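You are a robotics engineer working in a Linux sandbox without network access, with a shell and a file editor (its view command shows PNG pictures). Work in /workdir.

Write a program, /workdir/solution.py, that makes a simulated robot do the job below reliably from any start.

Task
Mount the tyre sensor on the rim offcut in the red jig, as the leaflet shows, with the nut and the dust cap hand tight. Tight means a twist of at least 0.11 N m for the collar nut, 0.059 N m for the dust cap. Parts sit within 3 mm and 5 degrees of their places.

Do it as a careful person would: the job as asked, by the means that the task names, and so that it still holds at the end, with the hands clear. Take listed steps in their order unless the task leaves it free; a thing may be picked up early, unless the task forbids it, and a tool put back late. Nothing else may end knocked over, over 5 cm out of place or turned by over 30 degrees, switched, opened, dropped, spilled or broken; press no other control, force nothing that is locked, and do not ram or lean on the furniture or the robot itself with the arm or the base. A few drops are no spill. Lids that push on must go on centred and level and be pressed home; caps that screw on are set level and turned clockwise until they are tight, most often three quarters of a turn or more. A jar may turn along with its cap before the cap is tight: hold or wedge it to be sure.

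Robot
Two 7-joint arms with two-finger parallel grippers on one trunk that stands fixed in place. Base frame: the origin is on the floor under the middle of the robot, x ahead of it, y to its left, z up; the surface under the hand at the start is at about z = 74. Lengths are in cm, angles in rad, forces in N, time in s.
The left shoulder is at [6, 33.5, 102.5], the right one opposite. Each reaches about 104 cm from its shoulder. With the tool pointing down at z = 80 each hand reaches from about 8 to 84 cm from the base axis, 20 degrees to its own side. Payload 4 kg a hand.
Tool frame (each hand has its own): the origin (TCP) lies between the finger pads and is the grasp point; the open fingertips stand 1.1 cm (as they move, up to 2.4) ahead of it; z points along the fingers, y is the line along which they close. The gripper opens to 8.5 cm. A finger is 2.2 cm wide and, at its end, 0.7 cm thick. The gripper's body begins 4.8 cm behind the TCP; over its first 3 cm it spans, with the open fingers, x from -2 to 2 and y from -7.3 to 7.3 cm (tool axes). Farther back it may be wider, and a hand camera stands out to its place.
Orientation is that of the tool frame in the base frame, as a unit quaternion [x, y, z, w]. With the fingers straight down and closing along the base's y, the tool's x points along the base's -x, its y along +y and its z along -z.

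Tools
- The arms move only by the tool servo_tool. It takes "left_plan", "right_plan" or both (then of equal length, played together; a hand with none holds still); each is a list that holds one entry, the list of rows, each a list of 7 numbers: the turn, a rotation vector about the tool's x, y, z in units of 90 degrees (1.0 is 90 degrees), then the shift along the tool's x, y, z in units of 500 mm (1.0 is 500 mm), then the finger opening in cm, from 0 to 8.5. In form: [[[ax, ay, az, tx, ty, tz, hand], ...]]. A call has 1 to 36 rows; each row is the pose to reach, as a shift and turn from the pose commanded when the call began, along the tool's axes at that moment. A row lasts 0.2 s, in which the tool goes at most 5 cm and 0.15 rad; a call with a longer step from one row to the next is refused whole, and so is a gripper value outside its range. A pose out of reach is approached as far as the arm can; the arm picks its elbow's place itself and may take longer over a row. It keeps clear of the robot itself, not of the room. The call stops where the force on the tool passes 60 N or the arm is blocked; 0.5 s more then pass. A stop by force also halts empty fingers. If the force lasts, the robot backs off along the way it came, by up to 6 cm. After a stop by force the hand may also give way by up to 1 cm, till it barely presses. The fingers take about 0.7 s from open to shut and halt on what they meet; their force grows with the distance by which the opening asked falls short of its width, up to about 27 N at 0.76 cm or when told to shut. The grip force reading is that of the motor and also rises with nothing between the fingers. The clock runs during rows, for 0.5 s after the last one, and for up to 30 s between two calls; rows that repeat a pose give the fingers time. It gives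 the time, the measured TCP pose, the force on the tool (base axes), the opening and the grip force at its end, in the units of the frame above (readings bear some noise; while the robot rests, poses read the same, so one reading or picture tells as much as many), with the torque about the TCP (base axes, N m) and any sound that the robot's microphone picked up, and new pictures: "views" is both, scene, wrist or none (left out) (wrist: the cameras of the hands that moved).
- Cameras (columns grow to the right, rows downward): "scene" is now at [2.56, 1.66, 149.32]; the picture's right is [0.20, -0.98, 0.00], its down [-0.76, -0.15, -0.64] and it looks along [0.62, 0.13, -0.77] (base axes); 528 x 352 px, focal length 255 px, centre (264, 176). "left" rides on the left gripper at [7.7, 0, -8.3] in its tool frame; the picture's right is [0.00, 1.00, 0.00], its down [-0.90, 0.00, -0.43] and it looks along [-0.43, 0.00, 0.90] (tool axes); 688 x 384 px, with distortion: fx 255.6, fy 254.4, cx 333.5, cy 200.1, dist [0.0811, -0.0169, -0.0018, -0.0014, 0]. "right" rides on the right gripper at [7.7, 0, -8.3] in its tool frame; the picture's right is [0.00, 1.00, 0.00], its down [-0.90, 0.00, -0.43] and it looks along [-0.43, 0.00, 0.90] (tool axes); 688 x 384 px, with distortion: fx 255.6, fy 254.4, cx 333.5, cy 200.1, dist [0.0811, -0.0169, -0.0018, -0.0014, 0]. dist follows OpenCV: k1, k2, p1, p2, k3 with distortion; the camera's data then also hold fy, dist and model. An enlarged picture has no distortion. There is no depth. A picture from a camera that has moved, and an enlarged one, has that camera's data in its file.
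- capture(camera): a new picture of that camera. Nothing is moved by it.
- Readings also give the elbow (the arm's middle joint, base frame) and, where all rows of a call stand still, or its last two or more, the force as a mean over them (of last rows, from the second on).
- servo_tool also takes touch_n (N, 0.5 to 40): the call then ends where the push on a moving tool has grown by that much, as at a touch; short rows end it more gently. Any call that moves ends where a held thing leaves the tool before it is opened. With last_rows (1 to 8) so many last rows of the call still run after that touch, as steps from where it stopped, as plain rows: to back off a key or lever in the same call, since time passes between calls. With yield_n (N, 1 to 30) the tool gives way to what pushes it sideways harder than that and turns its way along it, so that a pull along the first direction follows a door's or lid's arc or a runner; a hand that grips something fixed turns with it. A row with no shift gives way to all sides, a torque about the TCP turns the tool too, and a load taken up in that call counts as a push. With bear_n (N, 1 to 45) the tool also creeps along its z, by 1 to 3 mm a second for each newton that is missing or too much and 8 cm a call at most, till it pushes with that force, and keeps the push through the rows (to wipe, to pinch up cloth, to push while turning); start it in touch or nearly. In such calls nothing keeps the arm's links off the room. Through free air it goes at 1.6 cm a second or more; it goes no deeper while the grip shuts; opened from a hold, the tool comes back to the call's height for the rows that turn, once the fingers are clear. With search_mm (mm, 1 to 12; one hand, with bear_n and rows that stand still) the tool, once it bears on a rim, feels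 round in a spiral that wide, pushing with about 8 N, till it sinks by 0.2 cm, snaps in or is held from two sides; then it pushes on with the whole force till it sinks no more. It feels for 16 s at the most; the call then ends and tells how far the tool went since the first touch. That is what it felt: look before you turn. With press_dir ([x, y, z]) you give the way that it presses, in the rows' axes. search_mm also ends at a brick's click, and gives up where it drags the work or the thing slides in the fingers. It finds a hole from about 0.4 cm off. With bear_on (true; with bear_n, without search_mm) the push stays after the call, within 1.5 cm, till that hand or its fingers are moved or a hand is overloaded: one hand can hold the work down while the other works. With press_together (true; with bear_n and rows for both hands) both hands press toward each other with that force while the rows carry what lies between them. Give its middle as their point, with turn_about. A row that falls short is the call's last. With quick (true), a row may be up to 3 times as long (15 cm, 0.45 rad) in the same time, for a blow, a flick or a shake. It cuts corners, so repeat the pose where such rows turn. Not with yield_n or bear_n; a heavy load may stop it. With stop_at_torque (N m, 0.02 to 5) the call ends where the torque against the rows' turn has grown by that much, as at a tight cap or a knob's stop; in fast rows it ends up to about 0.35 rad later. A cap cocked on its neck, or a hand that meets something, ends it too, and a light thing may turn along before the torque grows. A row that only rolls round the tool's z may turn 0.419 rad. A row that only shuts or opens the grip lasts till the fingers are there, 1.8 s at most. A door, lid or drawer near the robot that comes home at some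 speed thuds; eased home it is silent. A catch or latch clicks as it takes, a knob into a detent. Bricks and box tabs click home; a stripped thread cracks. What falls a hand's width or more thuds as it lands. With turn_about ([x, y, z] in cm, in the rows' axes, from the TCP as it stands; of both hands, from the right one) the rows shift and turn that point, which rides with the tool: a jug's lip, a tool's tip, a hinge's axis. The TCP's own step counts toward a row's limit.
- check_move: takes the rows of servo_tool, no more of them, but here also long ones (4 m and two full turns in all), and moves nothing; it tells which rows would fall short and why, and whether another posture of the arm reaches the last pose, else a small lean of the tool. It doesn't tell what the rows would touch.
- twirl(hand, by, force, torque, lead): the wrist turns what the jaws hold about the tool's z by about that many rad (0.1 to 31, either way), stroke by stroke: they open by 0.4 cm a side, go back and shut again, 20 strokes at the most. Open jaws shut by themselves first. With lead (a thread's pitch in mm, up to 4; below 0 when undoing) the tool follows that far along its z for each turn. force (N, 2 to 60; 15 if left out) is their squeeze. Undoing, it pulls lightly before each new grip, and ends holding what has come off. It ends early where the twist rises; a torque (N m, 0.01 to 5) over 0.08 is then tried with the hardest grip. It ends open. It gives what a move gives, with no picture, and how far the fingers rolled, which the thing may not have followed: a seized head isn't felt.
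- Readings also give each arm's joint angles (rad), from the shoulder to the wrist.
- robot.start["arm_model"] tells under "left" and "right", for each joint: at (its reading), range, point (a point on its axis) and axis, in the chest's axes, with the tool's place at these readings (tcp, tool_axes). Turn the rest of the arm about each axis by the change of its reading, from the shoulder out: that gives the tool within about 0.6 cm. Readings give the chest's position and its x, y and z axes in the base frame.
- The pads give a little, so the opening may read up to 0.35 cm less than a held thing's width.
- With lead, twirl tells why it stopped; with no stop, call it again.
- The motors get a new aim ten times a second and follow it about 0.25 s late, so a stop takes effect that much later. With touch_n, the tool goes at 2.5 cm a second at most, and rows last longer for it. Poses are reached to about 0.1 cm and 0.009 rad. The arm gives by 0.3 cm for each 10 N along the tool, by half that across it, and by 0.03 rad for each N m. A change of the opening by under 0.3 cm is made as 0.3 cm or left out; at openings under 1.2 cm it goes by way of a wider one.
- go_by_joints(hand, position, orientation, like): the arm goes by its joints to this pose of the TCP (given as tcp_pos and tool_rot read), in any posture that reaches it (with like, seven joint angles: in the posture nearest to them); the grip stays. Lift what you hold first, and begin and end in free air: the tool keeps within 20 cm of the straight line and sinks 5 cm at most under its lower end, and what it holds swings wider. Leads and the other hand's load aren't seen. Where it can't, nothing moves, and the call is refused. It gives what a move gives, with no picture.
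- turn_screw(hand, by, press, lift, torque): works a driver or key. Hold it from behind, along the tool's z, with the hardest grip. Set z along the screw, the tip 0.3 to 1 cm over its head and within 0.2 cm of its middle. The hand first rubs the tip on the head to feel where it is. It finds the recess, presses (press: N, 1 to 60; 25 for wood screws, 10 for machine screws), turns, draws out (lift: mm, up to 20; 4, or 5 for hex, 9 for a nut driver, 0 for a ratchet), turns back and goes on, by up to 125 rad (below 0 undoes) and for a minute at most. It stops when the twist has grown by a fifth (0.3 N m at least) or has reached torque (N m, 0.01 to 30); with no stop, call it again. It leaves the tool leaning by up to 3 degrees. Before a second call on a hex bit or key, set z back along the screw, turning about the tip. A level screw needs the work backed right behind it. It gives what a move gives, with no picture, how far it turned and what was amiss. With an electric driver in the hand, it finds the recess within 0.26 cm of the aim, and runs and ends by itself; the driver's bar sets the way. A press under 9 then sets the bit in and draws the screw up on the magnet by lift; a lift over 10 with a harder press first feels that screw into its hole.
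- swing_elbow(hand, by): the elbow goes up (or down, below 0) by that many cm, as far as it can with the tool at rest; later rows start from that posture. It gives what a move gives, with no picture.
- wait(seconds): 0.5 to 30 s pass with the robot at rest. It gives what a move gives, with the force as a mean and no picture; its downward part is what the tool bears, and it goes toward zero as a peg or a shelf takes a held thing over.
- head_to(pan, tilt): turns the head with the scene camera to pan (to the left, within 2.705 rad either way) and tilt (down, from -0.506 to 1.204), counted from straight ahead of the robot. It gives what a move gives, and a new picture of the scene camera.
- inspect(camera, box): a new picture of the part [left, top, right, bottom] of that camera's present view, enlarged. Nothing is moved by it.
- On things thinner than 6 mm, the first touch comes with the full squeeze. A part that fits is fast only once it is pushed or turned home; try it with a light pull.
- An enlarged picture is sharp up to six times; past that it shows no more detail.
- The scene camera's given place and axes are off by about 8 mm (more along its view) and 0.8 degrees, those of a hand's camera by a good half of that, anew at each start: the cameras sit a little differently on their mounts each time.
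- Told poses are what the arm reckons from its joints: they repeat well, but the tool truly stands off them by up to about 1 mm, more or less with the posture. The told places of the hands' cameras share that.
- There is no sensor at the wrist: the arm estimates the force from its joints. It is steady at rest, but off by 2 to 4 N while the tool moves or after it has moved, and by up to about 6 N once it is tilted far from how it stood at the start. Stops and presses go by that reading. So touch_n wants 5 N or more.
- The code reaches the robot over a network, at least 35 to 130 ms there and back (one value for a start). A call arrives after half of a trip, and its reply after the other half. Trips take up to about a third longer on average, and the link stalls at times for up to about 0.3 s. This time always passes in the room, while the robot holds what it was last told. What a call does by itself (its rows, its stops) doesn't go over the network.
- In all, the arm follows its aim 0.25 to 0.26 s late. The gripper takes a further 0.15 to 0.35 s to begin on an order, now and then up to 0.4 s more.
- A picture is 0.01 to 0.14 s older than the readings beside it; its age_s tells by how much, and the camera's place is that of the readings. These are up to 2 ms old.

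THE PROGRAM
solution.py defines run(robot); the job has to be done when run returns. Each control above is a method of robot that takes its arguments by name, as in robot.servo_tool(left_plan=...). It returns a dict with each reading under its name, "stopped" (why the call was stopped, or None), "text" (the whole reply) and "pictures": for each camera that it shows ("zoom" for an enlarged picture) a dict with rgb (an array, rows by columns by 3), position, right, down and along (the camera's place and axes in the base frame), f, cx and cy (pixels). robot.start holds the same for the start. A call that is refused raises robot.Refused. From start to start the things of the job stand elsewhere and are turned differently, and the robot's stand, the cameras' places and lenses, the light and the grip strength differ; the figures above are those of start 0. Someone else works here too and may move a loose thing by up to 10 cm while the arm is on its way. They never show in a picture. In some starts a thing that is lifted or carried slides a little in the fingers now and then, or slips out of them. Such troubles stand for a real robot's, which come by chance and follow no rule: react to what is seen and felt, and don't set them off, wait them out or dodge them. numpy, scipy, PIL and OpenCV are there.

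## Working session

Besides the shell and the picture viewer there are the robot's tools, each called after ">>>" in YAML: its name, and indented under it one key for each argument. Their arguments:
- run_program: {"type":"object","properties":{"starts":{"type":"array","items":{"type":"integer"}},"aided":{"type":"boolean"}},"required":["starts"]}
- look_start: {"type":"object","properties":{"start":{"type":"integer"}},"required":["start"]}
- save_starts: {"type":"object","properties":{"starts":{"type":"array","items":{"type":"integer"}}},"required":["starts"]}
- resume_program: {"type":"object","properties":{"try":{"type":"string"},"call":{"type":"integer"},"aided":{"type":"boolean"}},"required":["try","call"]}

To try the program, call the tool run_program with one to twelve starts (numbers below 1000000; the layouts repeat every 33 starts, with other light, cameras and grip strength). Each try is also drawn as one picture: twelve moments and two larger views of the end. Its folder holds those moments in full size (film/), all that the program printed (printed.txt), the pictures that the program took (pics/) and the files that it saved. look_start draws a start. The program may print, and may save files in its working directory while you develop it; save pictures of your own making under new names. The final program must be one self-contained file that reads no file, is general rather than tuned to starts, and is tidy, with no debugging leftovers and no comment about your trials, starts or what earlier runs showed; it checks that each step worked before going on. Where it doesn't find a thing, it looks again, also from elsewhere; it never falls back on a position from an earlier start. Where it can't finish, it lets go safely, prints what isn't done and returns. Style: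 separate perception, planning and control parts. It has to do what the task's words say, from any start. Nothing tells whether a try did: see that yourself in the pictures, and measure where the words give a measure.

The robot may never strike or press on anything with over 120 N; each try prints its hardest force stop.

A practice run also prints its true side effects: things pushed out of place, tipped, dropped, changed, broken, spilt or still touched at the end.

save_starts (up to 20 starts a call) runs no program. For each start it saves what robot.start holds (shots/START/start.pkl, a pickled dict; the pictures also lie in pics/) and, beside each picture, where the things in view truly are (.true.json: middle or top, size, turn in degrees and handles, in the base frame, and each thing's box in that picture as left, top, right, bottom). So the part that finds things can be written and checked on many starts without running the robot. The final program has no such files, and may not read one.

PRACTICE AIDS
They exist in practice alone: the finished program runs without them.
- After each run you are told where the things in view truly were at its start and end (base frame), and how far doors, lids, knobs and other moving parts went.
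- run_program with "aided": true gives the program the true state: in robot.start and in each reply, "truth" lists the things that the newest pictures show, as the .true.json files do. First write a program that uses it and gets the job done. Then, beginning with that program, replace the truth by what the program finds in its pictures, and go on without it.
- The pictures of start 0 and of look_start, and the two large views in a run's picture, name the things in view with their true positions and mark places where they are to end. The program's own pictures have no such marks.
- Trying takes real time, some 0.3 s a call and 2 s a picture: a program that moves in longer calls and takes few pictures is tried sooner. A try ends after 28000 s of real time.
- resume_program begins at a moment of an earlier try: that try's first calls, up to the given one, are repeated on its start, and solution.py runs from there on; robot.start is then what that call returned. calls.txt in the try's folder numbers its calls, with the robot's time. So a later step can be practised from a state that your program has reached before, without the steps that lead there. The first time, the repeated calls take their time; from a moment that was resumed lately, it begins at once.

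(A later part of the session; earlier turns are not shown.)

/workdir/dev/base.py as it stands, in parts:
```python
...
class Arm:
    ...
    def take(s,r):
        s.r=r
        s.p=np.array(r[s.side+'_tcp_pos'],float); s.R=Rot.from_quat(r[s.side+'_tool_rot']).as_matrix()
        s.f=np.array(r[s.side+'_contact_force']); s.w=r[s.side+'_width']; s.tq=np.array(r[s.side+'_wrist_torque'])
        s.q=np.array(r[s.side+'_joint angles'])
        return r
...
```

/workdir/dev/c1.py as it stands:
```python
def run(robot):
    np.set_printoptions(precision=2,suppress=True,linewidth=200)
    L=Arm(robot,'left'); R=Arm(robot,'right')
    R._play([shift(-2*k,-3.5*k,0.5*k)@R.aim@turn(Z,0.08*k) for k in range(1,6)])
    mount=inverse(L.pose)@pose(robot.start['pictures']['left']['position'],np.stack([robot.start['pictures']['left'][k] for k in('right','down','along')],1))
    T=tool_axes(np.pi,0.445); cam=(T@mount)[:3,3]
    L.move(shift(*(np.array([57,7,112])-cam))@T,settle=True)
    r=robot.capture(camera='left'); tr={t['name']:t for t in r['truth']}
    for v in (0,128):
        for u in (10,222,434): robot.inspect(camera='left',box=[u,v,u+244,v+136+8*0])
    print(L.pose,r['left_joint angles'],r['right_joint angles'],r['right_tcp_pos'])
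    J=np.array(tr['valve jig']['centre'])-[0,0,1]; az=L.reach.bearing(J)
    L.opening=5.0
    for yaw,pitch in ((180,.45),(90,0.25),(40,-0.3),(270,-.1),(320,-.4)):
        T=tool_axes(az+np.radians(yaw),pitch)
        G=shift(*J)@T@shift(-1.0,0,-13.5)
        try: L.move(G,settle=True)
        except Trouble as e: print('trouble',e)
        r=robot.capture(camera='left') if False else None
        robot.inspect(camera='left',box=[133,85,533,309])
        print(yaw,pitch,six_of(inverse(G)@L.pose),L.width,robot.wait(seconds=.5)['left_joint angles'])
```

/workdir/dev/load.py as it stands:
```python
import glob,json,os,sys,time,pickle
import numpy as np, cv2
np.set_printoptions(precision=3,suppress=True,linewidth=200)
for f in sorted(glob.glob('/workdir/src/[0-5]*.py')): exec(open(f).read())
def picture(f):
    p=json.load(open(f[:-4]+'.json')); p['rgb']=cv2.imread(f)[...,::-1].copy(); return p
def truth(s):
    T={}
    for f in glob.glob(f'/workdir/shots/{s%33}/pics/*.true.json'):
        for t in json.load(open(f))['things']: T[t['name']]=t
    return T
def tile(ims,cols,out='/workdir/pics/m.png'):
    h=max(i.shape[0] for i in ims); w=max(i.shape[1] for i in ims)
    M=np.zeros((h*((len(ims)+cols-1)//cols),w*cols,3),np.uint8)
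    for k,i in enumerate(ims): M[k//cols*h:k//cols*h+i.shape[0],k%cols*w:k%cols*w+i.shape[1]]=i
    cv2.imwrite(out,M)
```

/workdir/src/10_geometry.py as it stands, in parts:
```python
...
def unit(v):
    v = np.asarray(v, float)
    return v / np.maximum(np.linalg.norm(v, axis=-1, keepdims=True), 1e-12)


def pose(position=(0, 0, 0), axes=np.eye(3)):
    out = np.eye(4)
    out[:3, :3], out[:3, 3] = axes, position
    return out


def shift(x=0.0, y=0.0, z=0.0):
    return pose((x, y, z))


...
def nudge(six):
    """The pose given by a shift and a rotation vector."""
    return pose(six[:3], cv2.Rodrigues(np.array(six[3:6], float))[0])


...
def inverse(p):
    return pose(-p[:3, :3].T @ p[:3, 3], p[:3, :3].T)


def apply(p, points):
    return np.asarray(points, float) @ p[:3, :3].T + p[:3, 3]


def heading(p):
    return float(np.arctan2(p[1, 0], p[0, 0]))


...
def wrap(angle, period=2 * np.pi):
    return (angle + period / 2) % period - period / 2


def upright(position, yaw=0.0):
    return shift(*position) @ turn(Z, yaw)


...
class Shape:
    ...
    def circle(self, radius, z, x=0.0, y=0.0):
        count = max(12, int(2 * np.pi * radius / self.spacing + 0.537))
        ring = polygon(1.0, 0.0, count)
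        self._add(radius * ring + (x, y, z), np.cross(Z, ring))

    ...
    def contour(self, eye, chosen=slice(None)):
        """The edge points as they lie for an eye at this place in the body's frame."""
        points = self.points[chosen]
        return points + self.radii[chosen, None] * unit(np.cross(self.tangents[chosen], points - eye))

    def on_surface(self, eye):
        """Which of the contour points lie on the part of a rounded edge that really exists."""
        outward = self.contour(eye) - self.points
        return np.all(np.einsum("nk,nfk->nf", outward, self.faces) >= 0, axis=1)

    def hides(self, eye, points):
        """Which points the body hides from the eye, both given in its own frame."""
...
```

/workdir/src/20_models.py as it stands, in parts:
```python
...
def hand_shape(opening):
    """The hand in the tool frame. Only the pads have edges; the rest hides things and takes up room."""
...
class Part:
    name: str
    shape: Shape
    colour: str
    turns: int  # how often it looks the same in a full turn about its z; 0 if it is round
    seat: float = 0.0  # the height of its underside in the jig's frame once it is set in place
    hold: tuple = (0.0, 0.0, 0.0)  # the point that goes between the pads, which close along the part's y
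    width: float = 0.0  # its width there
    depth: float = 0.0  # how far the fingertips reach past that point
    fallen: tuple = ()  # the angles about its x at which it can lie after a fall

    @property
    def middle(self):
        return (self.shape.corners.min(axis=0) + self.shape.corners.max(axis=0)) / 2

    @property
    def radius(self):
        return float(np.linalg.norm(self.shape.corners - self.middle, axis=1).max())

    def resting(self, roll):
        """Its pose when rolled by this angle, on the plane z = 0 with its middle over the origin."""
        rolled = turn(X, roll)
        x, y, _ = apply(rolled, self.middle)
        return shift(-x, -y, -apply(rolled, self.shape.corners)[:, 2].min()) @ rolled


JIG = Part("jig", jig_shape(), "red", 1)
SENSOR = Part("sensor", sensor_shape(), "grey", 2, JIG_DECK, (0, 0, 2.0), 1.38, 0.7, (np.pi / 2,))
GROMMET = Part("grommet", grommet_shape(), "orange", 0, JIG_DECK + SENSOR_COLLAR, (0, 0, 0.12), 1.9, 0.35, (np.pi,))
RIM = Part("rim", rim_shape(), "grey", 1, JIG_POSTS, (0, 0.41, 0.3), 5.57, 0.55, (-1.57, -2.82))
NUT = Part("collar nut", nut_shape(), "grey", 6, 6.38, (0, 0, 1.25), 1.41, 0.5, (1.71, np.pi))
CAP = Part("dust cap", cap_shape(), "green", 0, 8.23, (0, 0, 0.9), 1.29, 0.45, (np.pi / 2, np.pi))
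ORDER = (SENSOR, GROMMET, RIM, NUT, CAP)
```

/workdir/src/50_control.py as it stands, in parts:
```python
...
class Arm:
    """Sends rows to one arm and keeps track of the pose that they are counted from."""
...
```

```bash
cd /workdir && cat > src/30_perception.py <<'EOF'

# ======================================================================================
# Perception: the parts' edges are matched with the pictures of the left hand's camera.
# ======================================================================================


def tool_pose(reply, side):
    return pose(reply[side + "_tcp_pos"], Rotation.from_quat(reply[side + "_tool_rot"]).as_matrix())


def camera_pose(picture):
    axes = np.stack([picture["right"], picture["down"], picture["along"]], axis=1)
    return pose(picture["position"], Rotation.from_matrix(axes).as_matrix())


class Lens:
    """Turns points in the camera's frame into pixels, and pixels into rays."""

    def __init__(self, picture):
        self.focal = np.array([picture["f"], picture.get("fy", picture["f"])], float)
        self.centre = np.array([picture["cx"], picture["cy"]], float) - 0.5
        self.dist = np.array(picture.get("dist", np.zeros(5)), float)
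        self.size = np.array(picture["rgb"].shape[1::-1])

    def _bend(self, flat):
        x, y = flat.T
        k1, k2, p1, p2, k3 = self.dist
        r2 = np.minimum(x * x + y * y, 3.0)
        gain = r2 * (k1 + r2 * (k2 + r2 * k3))
        return np.stack([x * gain + 2 * p1 * x * y + p2 * (r2 + 2 * x * x),
                         y * gain + 2 * p2 * x * y + p1 * (r2 + 2 * y * y)], axis=1)

    def pixels(self, local):
        flat = local[:, :2] / np.maximum(local[:, 2:], 1e-3)
        return (flat + self._bend(flat) if self.dist.any() else flat) * self.focal + self.centre

    def rays(self, pixels):
        bent = flat = (np.asarray(pixels, float) - self.centre) / self.focal
        for _ in range(5):
            flat = bent - self._bend(flat)
        return np.c_[flat, np.ones(len(flat))]


class View(Lens):
    """One picture, with the tool's pose and opening when it was taken."""

    def __init__(self, picture, eye, opening):
        super().__init__(picture)
        self.eye, self.opening = eye, round(float(opening), 2)
        self.tool = camera_pose(picture) @ inverse(eye.told_mount)
        self.rgb = np.ascontiguousarray(picture["rgb"][..., :3]).astype(np.float32)
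        self.tone = cv2.GaussianBlur(np.log(self.rgb + 25.0), (0, 0), 1.0)
        red, green, blue = cv2.split(cv2.GaussianBlur(np.log(self.rgb + 8.0), (0, 0), 1.0))
        self.chroma = np.dstack([red - blue, green - (red + blue) / 2])
        self._fields = {}

    @property
    def camera(self):
        return self.tool @ self.eye.mount

    @property
    def hand(self):
        return hand_shape(self.opening), self.tool

    def project(self, points):
        return self.pixels(apply(inverse(self.camera), np.atleast_2d(points)))

    def ground(self, pixels, height):
        """Where the rays through these pixels meet a level plane."""
        camera = self.camera
        rays = self.rays(pixels) @ camera[:3, :3].T
        return camera[:3, 3] + rays * (height - camera[2, 3]) / np.minimum(rays[:, 2:], -0.05)

    def scale(self, point):
        """Pixels to the cm at this point."""
        return self.focal[0] / max(apply(inverse(self.camera), point)[2], 5.0)

    def coloured(self, colour):
        """The pixels of one colour, told by how they differ from the board's blue."""
        warm, green = cv2.split(self.chroma - self.eye.board_chroma)
        return {
            "blue": lambda: (warm < 0.22) & (np.abs(green) < 0.15),
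            "grey": lambda: (warm > 0.22) & (warm < 0.87) & (np.abs(green) < 0.15),
            "red": lambda: (warm > 1.0) & (green < -0.23),
            "orange": lambda: (warm > 1.3) & (green > -0.23),
            "green": lambda: (warm < 0.95) & (green > 0.2),
        }[colour]()

    def field(self, shrink):
        """The edges of the picture made smaller, as complex numbers: their firmness and twice their direction."""
        if shrink not in self._fields:
            small = cv2.resize(self.rgb, None, fx=1 / shrink, fy=1 / shrink, interpolation=cv2.INTER_AREA)
            tone = cv2.GaussianBlur(np.log(small + 25.0), (0, 0), 0.7)
            slope = (cv2.Sobel(tone, -1, 1, 0) + 1j * cv2.Sobel(tone, -1, 0, 1)) / 8
            field = (slope**2).sum(axis=2) / ((np.abs(slope) ** 2).sum(axis=2) + 0.04**2)
            self._fields[shrink] = field.astype(np.complex64)
        return self._fields[shrink]

    def edges_across(self, pixels, normals, reach):
        """The clearest edges along each normal: how far off they lie, and how clear they are."""
        steps = np.arange(-reach - 2, reach + 3)
        along = normals[:, ::-1] * (1, -1)
        profile = 0
        for side in (-2.0, 0.0, 2.0):
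            at = ((pixels + side * along)[:, None] + steps[:, None] * normals[:, None]).astype(np.float32)
            profile += cv2.remap(self.tone, at[..., 0], at[..., 1], cv2.INTER_LINEAR, None, cv2.BORDER_REPLICATE) / 3
        slope = np.linalg.norm(profile[:, 2:] - profile[:, :-2], axis=2) / 2
        a, b, c = slope[:, :-2], slope[:, 1:-1], slope[:, 2:]
        peak = (b >= a) & (b > c)
        where = steps[2:-2] + np.where(peak, 0.5 * (a - c) / np.minimum(a - 2 * b + c, -1e-9), 0)
        strength = peak * b**2 / (b**2 + 0.04**2) * (1 + np.minimum(b / 0.3, 1)) / 2
        best = np.argsort(-strength, axis=1)[:, :6]
        return np.take_along_axis(where, best, 1), np.take_along_axis(strength, best, 1)


@dataclass
class Sight:
    """A body as one view should show it. Others are (shape, pose) pairs that may hide it."""

    view: View
    shape: Shape
    place: np.ndarray
    others: tuple = ()

    def outline(self, chosen):
        local = inverse(self.view.camera) @ self.place
        return self.view.pixels(apply(local, self.shape.contour(inverse(local)[:3, 3], chosen)))

    def visible(self):
        """The edge points in plain view: their numbers, their pixels and the normals there."""
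        view, shape, camera = self.view, self.shape, self.view.camera
        local = inverse(camera) @ self.place
        eye = inverse(local)[:3, 3]
        points = shape.contour(eye)
        seen = apply(local, points)
        pixels = view.pixels(seen)
        run = view.pixels(apply(local, points + 0.01 * shape.tangents)) - pixels
        good = shape.on_surface(eye) & (seen[:, 2] > 1) & np.all((pixels > 4) & (pixels < view.size - 5), axis=1)
        good &= np.linalg.norm(run, axis=1) * seen[:, 2] > 0.002 * view.focal[0]
        for body, place in ((shape, self.place), *self.others):
            back = inverse(place) @ camera
            good[good] = ~body.hides(back[:3, 3], apply(back, seen[good]))
        chosen = np.flatnonzero(good)
        return chosen, pixels[chosen], unit(run[chosen, ::-1] * (1, -1))

    def shrink(self, fineness=1.0):
        """By how much to make the picture smaller so that a pixel is about a step between edge points."""
        pixels = 0.7 * self.shape.spacing * self.view.scale(self.place[:3, 3]) / fineness
        return max(round(2 * pixels) / 2, 1.0)

    def scores(self, moves, shrink):
        """How well the picture's edges run along the outline, from 0 to 1, when that is moved by these pixels."""
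        _, pixels, normals = self.visible()
        field = self.view.field(shrink)
        spots = np.rint((pixels + 0.5) / shrink - 0.5).astype(int) + np.rint(moves / shrink).astype(int)[:, None]
        found = field[np.clip(spots[..., 1], 0, field.shape[0] - 1), np.clip(spots[..., 0], 0, field.shape[1] - 1)]
        wanted = (normals[:, 0] - 1j * normals[:, 1]) ** 2
        return (found @ wanted.astype(np.complex64)).real / max(len(pixels), 0.2 * len(self.shape.points))

    def score(self):
        return float(self.scores(np.zeros((1, 2)), self.shrink(2.5))[0])


def fit(sights_for, spread, reaches):
    """The small numbers, each expected within its spread of zero, that lay these sights' outlines on the edges."""
    spread = np.array(spread, float)
    x, free = np.zeros(len(spread)), np.flatnonzero(spread)
    prior = 1 / spread[free] ** 2
    for reach in reaches:
        sights = sights_for(x)
        picks = [sight.visible() for sight in sights]
        found = [s.view.edges_across(p[1], p[2], reach) for s, p in zip(sights, picks) if len(p[0])]
        if not found:
            break
        where, strength = (np.vstack(column) for column in zip(*found))
        slopes = np.stack([
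            np.concatenate([np.sum((s.outline(p[0]) - p[1]) * p[2], axis=1) for s, p in zip(sights_for(x + dx), picks)])
            for dx in 1e-5 * np.eye(len(x))[free]], axis=1) / 1e-5
        step = np.zeros(len(free))
        for sigma in np.geomspace(reach / 2, max(reach / 6, 0.6), 12):
            likeness = strength * np.exp(-0.5 * ((where - (slopes @ step)[:, None]) / sigma) ** 2)
            share = 0.25 * likeness / (likeness.sum(axis=1, keepdims=True) + 0.1)
            firmness = slopes.T @ (slopes * share.sum(axis=1, keepdims=True)) + np.diag(prior)
            step = np.linalg.solve(firmness, slopes.T @ (share * where).sum(axis=1) - prior * x[free])
        x[free] += step
    return x


def refine(views, part, guess, spread, others=(), reaches=(8, 4, 3)):
    """The part's pose fitted to the views, and its score. The spread is along and about the base's axes."""
    middle = shift(*apply(guess, part.middle))

    def sights_for(x):
        place = middle @ nudge(x) @ inverse(middle) @ guess
        return [Sight(view, part.shape, place, (view.hand, *others)) for view in views]

    sights = sights_for(fit(sights_for, spread, reaches))
    return sights[0].place, float(np.mean([sight.score() for sight in sights]))


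def likely_pixels(view, part, height, allowed):
    """Pixels amid enough of the part's colour, and their places on a level plane, as far as those are allowed."""
    centre = view.ground([view.size / 2], height)[0]
    shrink = Sight(view, part.shape, shift(*centre)).shrink()
    mask = cv2.resize(view.coloured(part.colour).astype(np.float32), None, fx=1 / shrink, fy=1 / shrink,
                      interpolation=cv2.INTER_AREA)
    girth = np.sort(np.ptp(part.shape.corners, axis=0))[:2].mean()
    share = cv2.GaussianBlur(mask, (0, 0), 0.3 * girth * view.scale(centre) / shrink)
    pixels = (np.argwhere(share > part.cover)[:, ::-1] + 0.5) * shrink - 0.5
    points = view.ground(pixels, height)
    hand, tool = view.hand
    keep = allowed(points)
    keep[keep] = ~hand.hides(view.eye.mount[:3, 3], apply(inverse(tool), points[keep]))
    return pixels[keep], points[keep], shrink


def sightings(view, part, floor, allowed, rolls=(0.0,), others=()):
    """The poses in which the part may be resting at about this height in one view, as (score, pose), best first."""
    rough = []
    pixels, points, shrink = likely_pixels(view, part, floor + part.middle[2], allowed)
    cells = np.unique(np.floor((points[:, :2] - points[:1, :2]) / 5 + 0.5), axis=0, return_inverse=True)[1].ravel()
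    for cell, roll in itertools.product(np.unique(cells), rolls):
        spots, centre, rest = pixels[cells == cell], points[cells == cell].mean(axis=0), part.resting(roll)
        lift = apply(rest, part.middle)[2]
        anchor = spots[np.argmin(np.linalg.norm(points[cells == cell] - centre, axis=1))]
        best = (0.0,)
        for yaw in part.yaws(roll):
            place = shift(*view.ground([anchor], floor + lift)[0]) @ upright((0, 0, -lift), yaw) @ rest
            scores = Sight(view, part.shape, place).scores(spots - anchor, shrink)
            best = max(best, (scores.max(), yaw, scores.argmax()))
        if best[0] > 0:
            middle = view.ground([spots[best[2]]], floor + lift)[0]
            rough.append((best[0], shift(*middle) @ upright((0, 0, -lift), best[1]) @ rest))
    rough.sort(key=lambda item: -item[0])
    reach = int(np.clip(3 * shrink, 4, 16))
    fitted = [refine([view], part, place, (0.3, 0.3, 0.3, 0.02, 0.02, 0.1), others, (reach, reach // 2 + 1, 3))[::-1]
              for _, place in rough[:4]]
    return sorted(fitted, key=lambda item: -item[0])


class Eye:
    """The left hand's camera: takes views, and knows how it truly sits on the hand."""

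    def __init__(self, robot, arm):
        self.robot, self.arm = robot, arm
        picture = robot.start["pictures"][arm.side]
        self.lens = Lens(picture)
        self.mount = self.told_mount = inverse(arm.pose) @ camera_pose(picture)
        self.board_chroma = np.zeros(2, np.float32)

    def whole(self):
        return View(self.robot.capture(camera=self.arm.side)["pictures"][self.arm.side], self, self.arm.width)

    def zoom(self, box):
        reply = self.robot.inspect(camera=self.arm.side, box=[int(round(edge)) for edge in box])
        return View(reply["pictures"]["zoom"], self, self.arm.width)

    def look(self, points, margin):
        """An enlarged view that takes in these points with a margin in cm."""
        local = apply(inverse(self.arm.pose @ self.mount), np.atleast_2d(points))
        pixels, size = self.lens.pixels(local), self.lens.size
        extent = np.ptp(pixels, axis=0) + 2 * margin * self.lens.focal / local[:, 2].mean()
        half = size / 2 * np.clip((extent / size).max(), 1 / 6, 0.95)
        middle = np.clip((pixels.min(axis=0) + pixels.max(axis=0)) / 2, half, size - half)
        return self.zoom([*(middle - half), *(middle + half)])

    def balance(self, view):
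        """Take the board's blue in this light as the measure for all colours; tells whether the board shows."""
        blue = view.chroma[view.chroma[..., 0] < -0.2]
        if len(blue) > 5000:
            self.board_chroma = np.median(blue, axis=0)
        return len(blue) > 5000
EOF
python3 - <<'EOF'
s=open('/workdir/src/20_models.py').read()
s=s.replace('''    colour: str
    turns''','''    colour: str
    cover: float  # the least share of that colour around its middle
    turns''')
s=s.replace('''        return shift(-x, -y, -apply(rolled, self.shape.corners)[:, 2].min()) @ rolled
''','''        return shift(-x, -y, -apply(rolled, self.shape.corners)[:, 2].min()) @ rolled

    def yaws(self, roll):
        """The headings to try when looking for it."""
        turns = self.turns if abs(np.sin(roll)) < 0.1 else 1
        step = min(0.26, 2 * self.shape.spacing / self.radius)
        return np.arange(0, 2 * np.pi / turns, step) if turns else [0.0]
''')
s=s.replace('"red", 1)','"red", 0.4, 1)').replace('"grey", 2,','"grey", 0.5, 2,').replace('"orange", 0,','"orange", 0.25, 0,').replace('"grey", 1,','"grey", 0.6, 1,').replace('"grey", 6,','"grey", 0.25, 6,').replace('"green", 0,','"green", 0.35, 0,')
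s=s.replace('''    @property
    def middle''','''    @functools.cached_property
    def middle''').replace('''    @property
    def radius''','''    @functools.cached_property
    def radius''')
open('/workdir/src/20_models.py','w').write(s)
EOF
cat >> dev/load.py <<'EOF'
NAMES={JIG:'valve jig',SENSOR:'upright tyre sensor',GROMMET:'sealing grommet',RIM:'wheel rim offcut',NUT:'collar nut',CAP:'dust cap'}
class FakeRobot:
    def __init__(s,n): s.start=pickle.load(open(f'/workdir/shots/{n%33}/start.pkl','rb'))
def fake_eye(n):
    r=FakeRobot(n); return Eye(r,Arm(r,'left'))
def draw(sights,scale=1.0,crop=None,gamma=0.7):
    view=sights[0].view
    im=np.clip(255*(view.rgb[...,::-1]/255.)**gamma,0,255).astype(np.uint8)
    im=cv2.resize(im,None,fx=scale,fy=scale,interpolation=cv2.INTER_CUBIC); P=[]
    for t in sights:
        c,px,n=t.visible(); P.append(px)
        for p in px: cv2.circle(im,tuple(int(round(16*((a+.5)*scale-.5))) for a in p),12,(0,255,255),-1,cv2.LINE_AA,4)
    if crop and len(P[0]):
        c=((P[0].min(0)+P[0].max(0))/2*scale).astype(int); im=cv2.getRectSubPix(im,crop,(float(c[0]),float(c[1])))
    return im
EOF
cat > dev/t_survey.py <<'EOF'
exec(open('/workdir/dev/load.py').read())
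for s in map(int,sys.argv[1:]):
    eye=fake_eye(s); T=truth(s); d=f'runs/022_start{s}/pics/'
    O=View(picture(d+'005_left.png'),eye,8.5); eye.balance(O)
    Zs=[View(picture(f),eye,8.5) for f in sorted(glob.glob(d+'*zoom.png'))]
    b=np.array(T['blue parts board']['centre'])
    allowed=lambda P:(P[:,0]<b[0]+16)&(P[:,0]>b[0]-20)&(np.abs(P[:,1]-b[1])<42)
    out=f'{s:2d}'
    for part in (JIG,SENSOR,RIM,GROMMET,NUT,CAP):
        t0=time.time()
        F=sorted([f for v in ([O] if part.radius>2 else Zs) for f in sightings(v,part,75.07,allowed)],key=lambda i:-i[0])
        c=np.array(T[NAMES[part]]['centre']); e=[np.linalg.norm((apply(p,part.middle)-c)[:2]) for _,p in F]
        ok=[f for f,x in zip(F,e) if x<1.6]; bad=[f for f,x in zip(F,e) if x>=1.6]
        yaw=np.degrees(wrap(heading(ok[0][1])-np.radians(T[NAMES[part]]['yaw']),2*np.pi/part.turns)) if ok and part.turns else 0
        out+=f' | {part.name[-4:]} {ok[0][0] if ok else -1:.2f}/{bad[0][0] if bad else 0:.2f} e{e[0] if e else -1:.1f} y{yaw:.0f} {time.time()-t0:.1f}s'
    print(out,flush=True)
EOF
(python3 dev/t_survey.py 0 1 2 3 4 5 > /tmp/a.txt 2>&1 &  python3 dev/t_survey.py 8 10 12 13 19 20 > /tmp/b.txt 2>&1; wait; cat /tmp/a.txt /tmp/b.txt)
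```

```text
 0 | jig 0.64/0.35 e0.4 y-0 7.0s | nsor 0.65/0.42 e0.2 y-1 12.4s | rim 0.72/0.00 e0.3 y-0 8.6s | mmet 0.88/0.21 e0.7 y0 0.3s |  nut 0.70/0.45 e0.5 y29 5.9s |  cap 0.89/0.00 e0.4 y0 0.1s
 1 | jig 0.68/0.24 e0.5 y-0 5.9s | nsor 0.55/0.62 e19.4 y-0 21.0s | rim 0.84/0.45 e0.4 y0 9.7s | mmet 0.85/0.32 e0.4 y0 0.7s |  nut 0.80/0.55 e0.5 y27 5.5s |  cap 0.86/0.00 e0.4 y0 0.1s
 2 | jig 0.69/0.16 e0.6 y-0 4.3s | nsor 0.63/0.34 e0.5 y0 15.8s | rim 0.82/0.00 e1.0 y1 8.2s | mmet 0.87/0.23 e0.4 y0 0.3s |  nut 0.79/0.56 e0.4 y29 5.1s |  cap 0.89/0.00 e0.6 y0 0.1s
 3 | jig 0.59/0.23 e0.5 y1 5.7s | nsor 0.65/0.54 e0.5 y0 10.2s | rim 0.85/0.55 e1.0 y1 10.2s | mmet 0.85/0.38 e0.7 y0 0.1s |  nut 0.77/0.39 e0.5 y28 3.6s |  cap 0.82/0.00 e0.4 y0 0.1s
 4 | jig 0.65/0.33 e0.4 y0 6.2s | nsor 0.63/0.32 e0.6 y-0 17.9s | rim 0.71/0.25 e0.8 y0 9.0s | mmet 0.88/0.25 e1.0 y0 0.3s |  nut 0.78/0.45 e0.8 y-30 4.9s |  cap 0.90/0.00 e0.5 y0 0.1s
 5 | jig 0.62/0.28 e0.3 y1 6.6s | nsor 0.65/0.63 e0.3 y0 10.8s | rim 0.85/0.49 e0.7 y1 5.0s | mmet 0.85/0.32 e0.4 y0 0.3s |  nut 0.85/0.46 e0.4 y-29 5.7s |  cap 0.87/0.00 e0.5 y0 0.1s
 8 | jig 0.65/0.33 e0.8 y1 6.0s | nsor 0.62/0.43 e1.1 y0 14.5s | rim 0.70/0.37 e0.9 y1 12.3s | mmet 0.87/0.20 e0.7 y0 0.5s |  nut 0.77/0.53 e0.6 y-29 4.3s |  cap 0.88/0.00 e1.0 y0 0.1s
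10 | jig 0.68/0.19 e0.4 y1 6.6s | nsor 0.61/0.56 e0.5 y0 16.0s | rim 0.83/0.39 e0.7 y1 7.7s | mmet 0.86/0.35 e0.1 y0 0.3s |  nut 0.79/0.45 e0.1 y29 4.1s |  cap -1.00/0.00 e-1.0 y0 0.0s
12 | jig 0.62/0.29 e0.0 y0 7.0s | nsor 0.63/0.63 e20.5 y-0 7.3s | rim 0.82/0.45 e0.3 y0 5.9s | mmet 0.87/0.24 e0.6 y0 0.4s |  nut 0.82/0.45 e0.1 y28 6.1s |  cap 0.92/0.00 e0.0 y0 0.1s
13 | jig 0.57/0.25 e0.4 y-0 6.3s | nsor 0.59/0.34 e0.5 y-1 16.0s | rim 0.71/0.46 e0.2 y-0 12.0s | mmet 0.87/0.27 e0.6 y0 0.2s |  nut 0.73/0.46 e0.6 y28 6.5s |  cap 0.85/0.00 e0.3 y0 0.2s
19 | jig 0.73/0.23 e0.2 y0 5.7s | nsor -1.00/0.50 e25.0 y0 16.2s | rim 0.84/0.52 e0.2 y0 7.5s | mmet 0.86/0.27 e0.3 y0 0.2s |  nut 0.73/0.47 e0.4 y29 6.5s |  cap 0.91/0.00 e0.2 y0 0.1s
20 | jig 0.62/0.28 e0.3 y-0 4.9s | nsor 0.63/0.40 e0.5 y-0 15.7s | rim 0.82/0.00 e0.4 y0 9.0s | mmet 0.88/0.21 e0.2 y0 0.4s |  nut 0.73/0.44 e0.5 y30 3.0s |  cap 0.88/0.00 e0.2 y0 0.1s
```

```bash
cd /workdir && python3 - <<'EOF'
exec(open('/workdir/dev/load.py').read())
ims=[]
for s in (0,1,2,3,4,5,8,10,12,13,19,20):
    eye=fake_eye(s); T=truth(s); d=f'runs/022_start{s}/pics/'
    O=View(picture(d+'005_left.png'),eye,8.5); eye.balance(O)
    lum=np.log(O.rgb[...,1]+8); b=np.median(lum[O.coloured('blue')])
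    c=np.array(T[NAMES[SENSOR]]['centre']); c[2]=77.5
    u,v=O.project(c)[0].astype(int); w=(lum-b)[v-8:v+8,u-18:u+18]; ch=(O.chroma-eye.board_chroma)[v-8:v+8,u-18:u+18]
    k=np.argsort(w.ravel())[:250]
    print(s,np.exp(b).round(),np.percentile(w,[10,30,50]).round(2),np.percentile(ch.reshape(-1,2)[k],[10,50,90],axis=0).T.round(2).tolist(),np.percentile((lum-b)[O.coloured('blue')],[.2,1,5]).round(2))
EOF
```

```text
0 117.0 [-0.92 -0.57 -0.46] [[0.22, 0.49, 0.66], [-0.05, -0.03, -0.01]] [-0.75 -0.36 -0.17]
1 105.0 [-1.03 -0.59 -0.41] [[0.11, 0.45, 0.82], [-0.05, -0.03, 0.01]] [-0.63 -0.36 -0.17]
2 95.0 [-1.06 -0.63 -0.46] [[0.13, 0.44, 0.57], [-0.05, -0.03, -0.01]] [-0.7  -0.41 -0.16]
3 105.0 [-0.78 -0.66 -0.59] [[0.16, 0.4, 0.57], [-0.05, -0.04, -0.03]] [-0.65 -0.41 -0.18]
4 114.0 [-0.82 -0.62 -0.5 ] [[0.28, 0.49, 0.55], [-0.04, -0.04, -0.02]] [-0.69 -0.41 -0.16]
5 118.0 [-0.8  -0.71 -0.61] [[0.19, 0.43, 0.56], [-0.05, -0.04, -0.03]] [-0.73 -0.35 -0.18]
8 116.0 [-0.99 -0.52 -0.21] [[0.09, 0.45, 0.69], [-0.04, -0.02, -0.0]] [-0.61 -0.37 -0.14]
10 108.0 [-1.02 -0.65 -0.51] [[0.07, 0.39, 0.57], [-0.05, -0.02, 0.01]] [-0.51 -0.33 -0.17]
12 111.0 [-0.95 -0.72 -0.65] [[0.14, 0.49, 0.63], [-0.05, -0.05, -0.03]] [-0.46 -0.35 -0.17]
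13 130.0 [-0.9  -0.56 -0.44] [[0.22, 0.49, 0.66], [-0.05, -0.04, -0.02]] [-0.51 -0.33 -0.15]
19 109.0 [-1.   -0.76 -0.61] [[0.11, 0.34, 0.73], [-0.05, -0.03, 0.01]] [-0.56 -0.33 -0.17]
20 100.0 [-1.05 -0.63 -0.49] [[0.14, 0.43, 0.79], [-0.04, -0.03, 0.0]] [-0.56 -0.34 -0.16]
```

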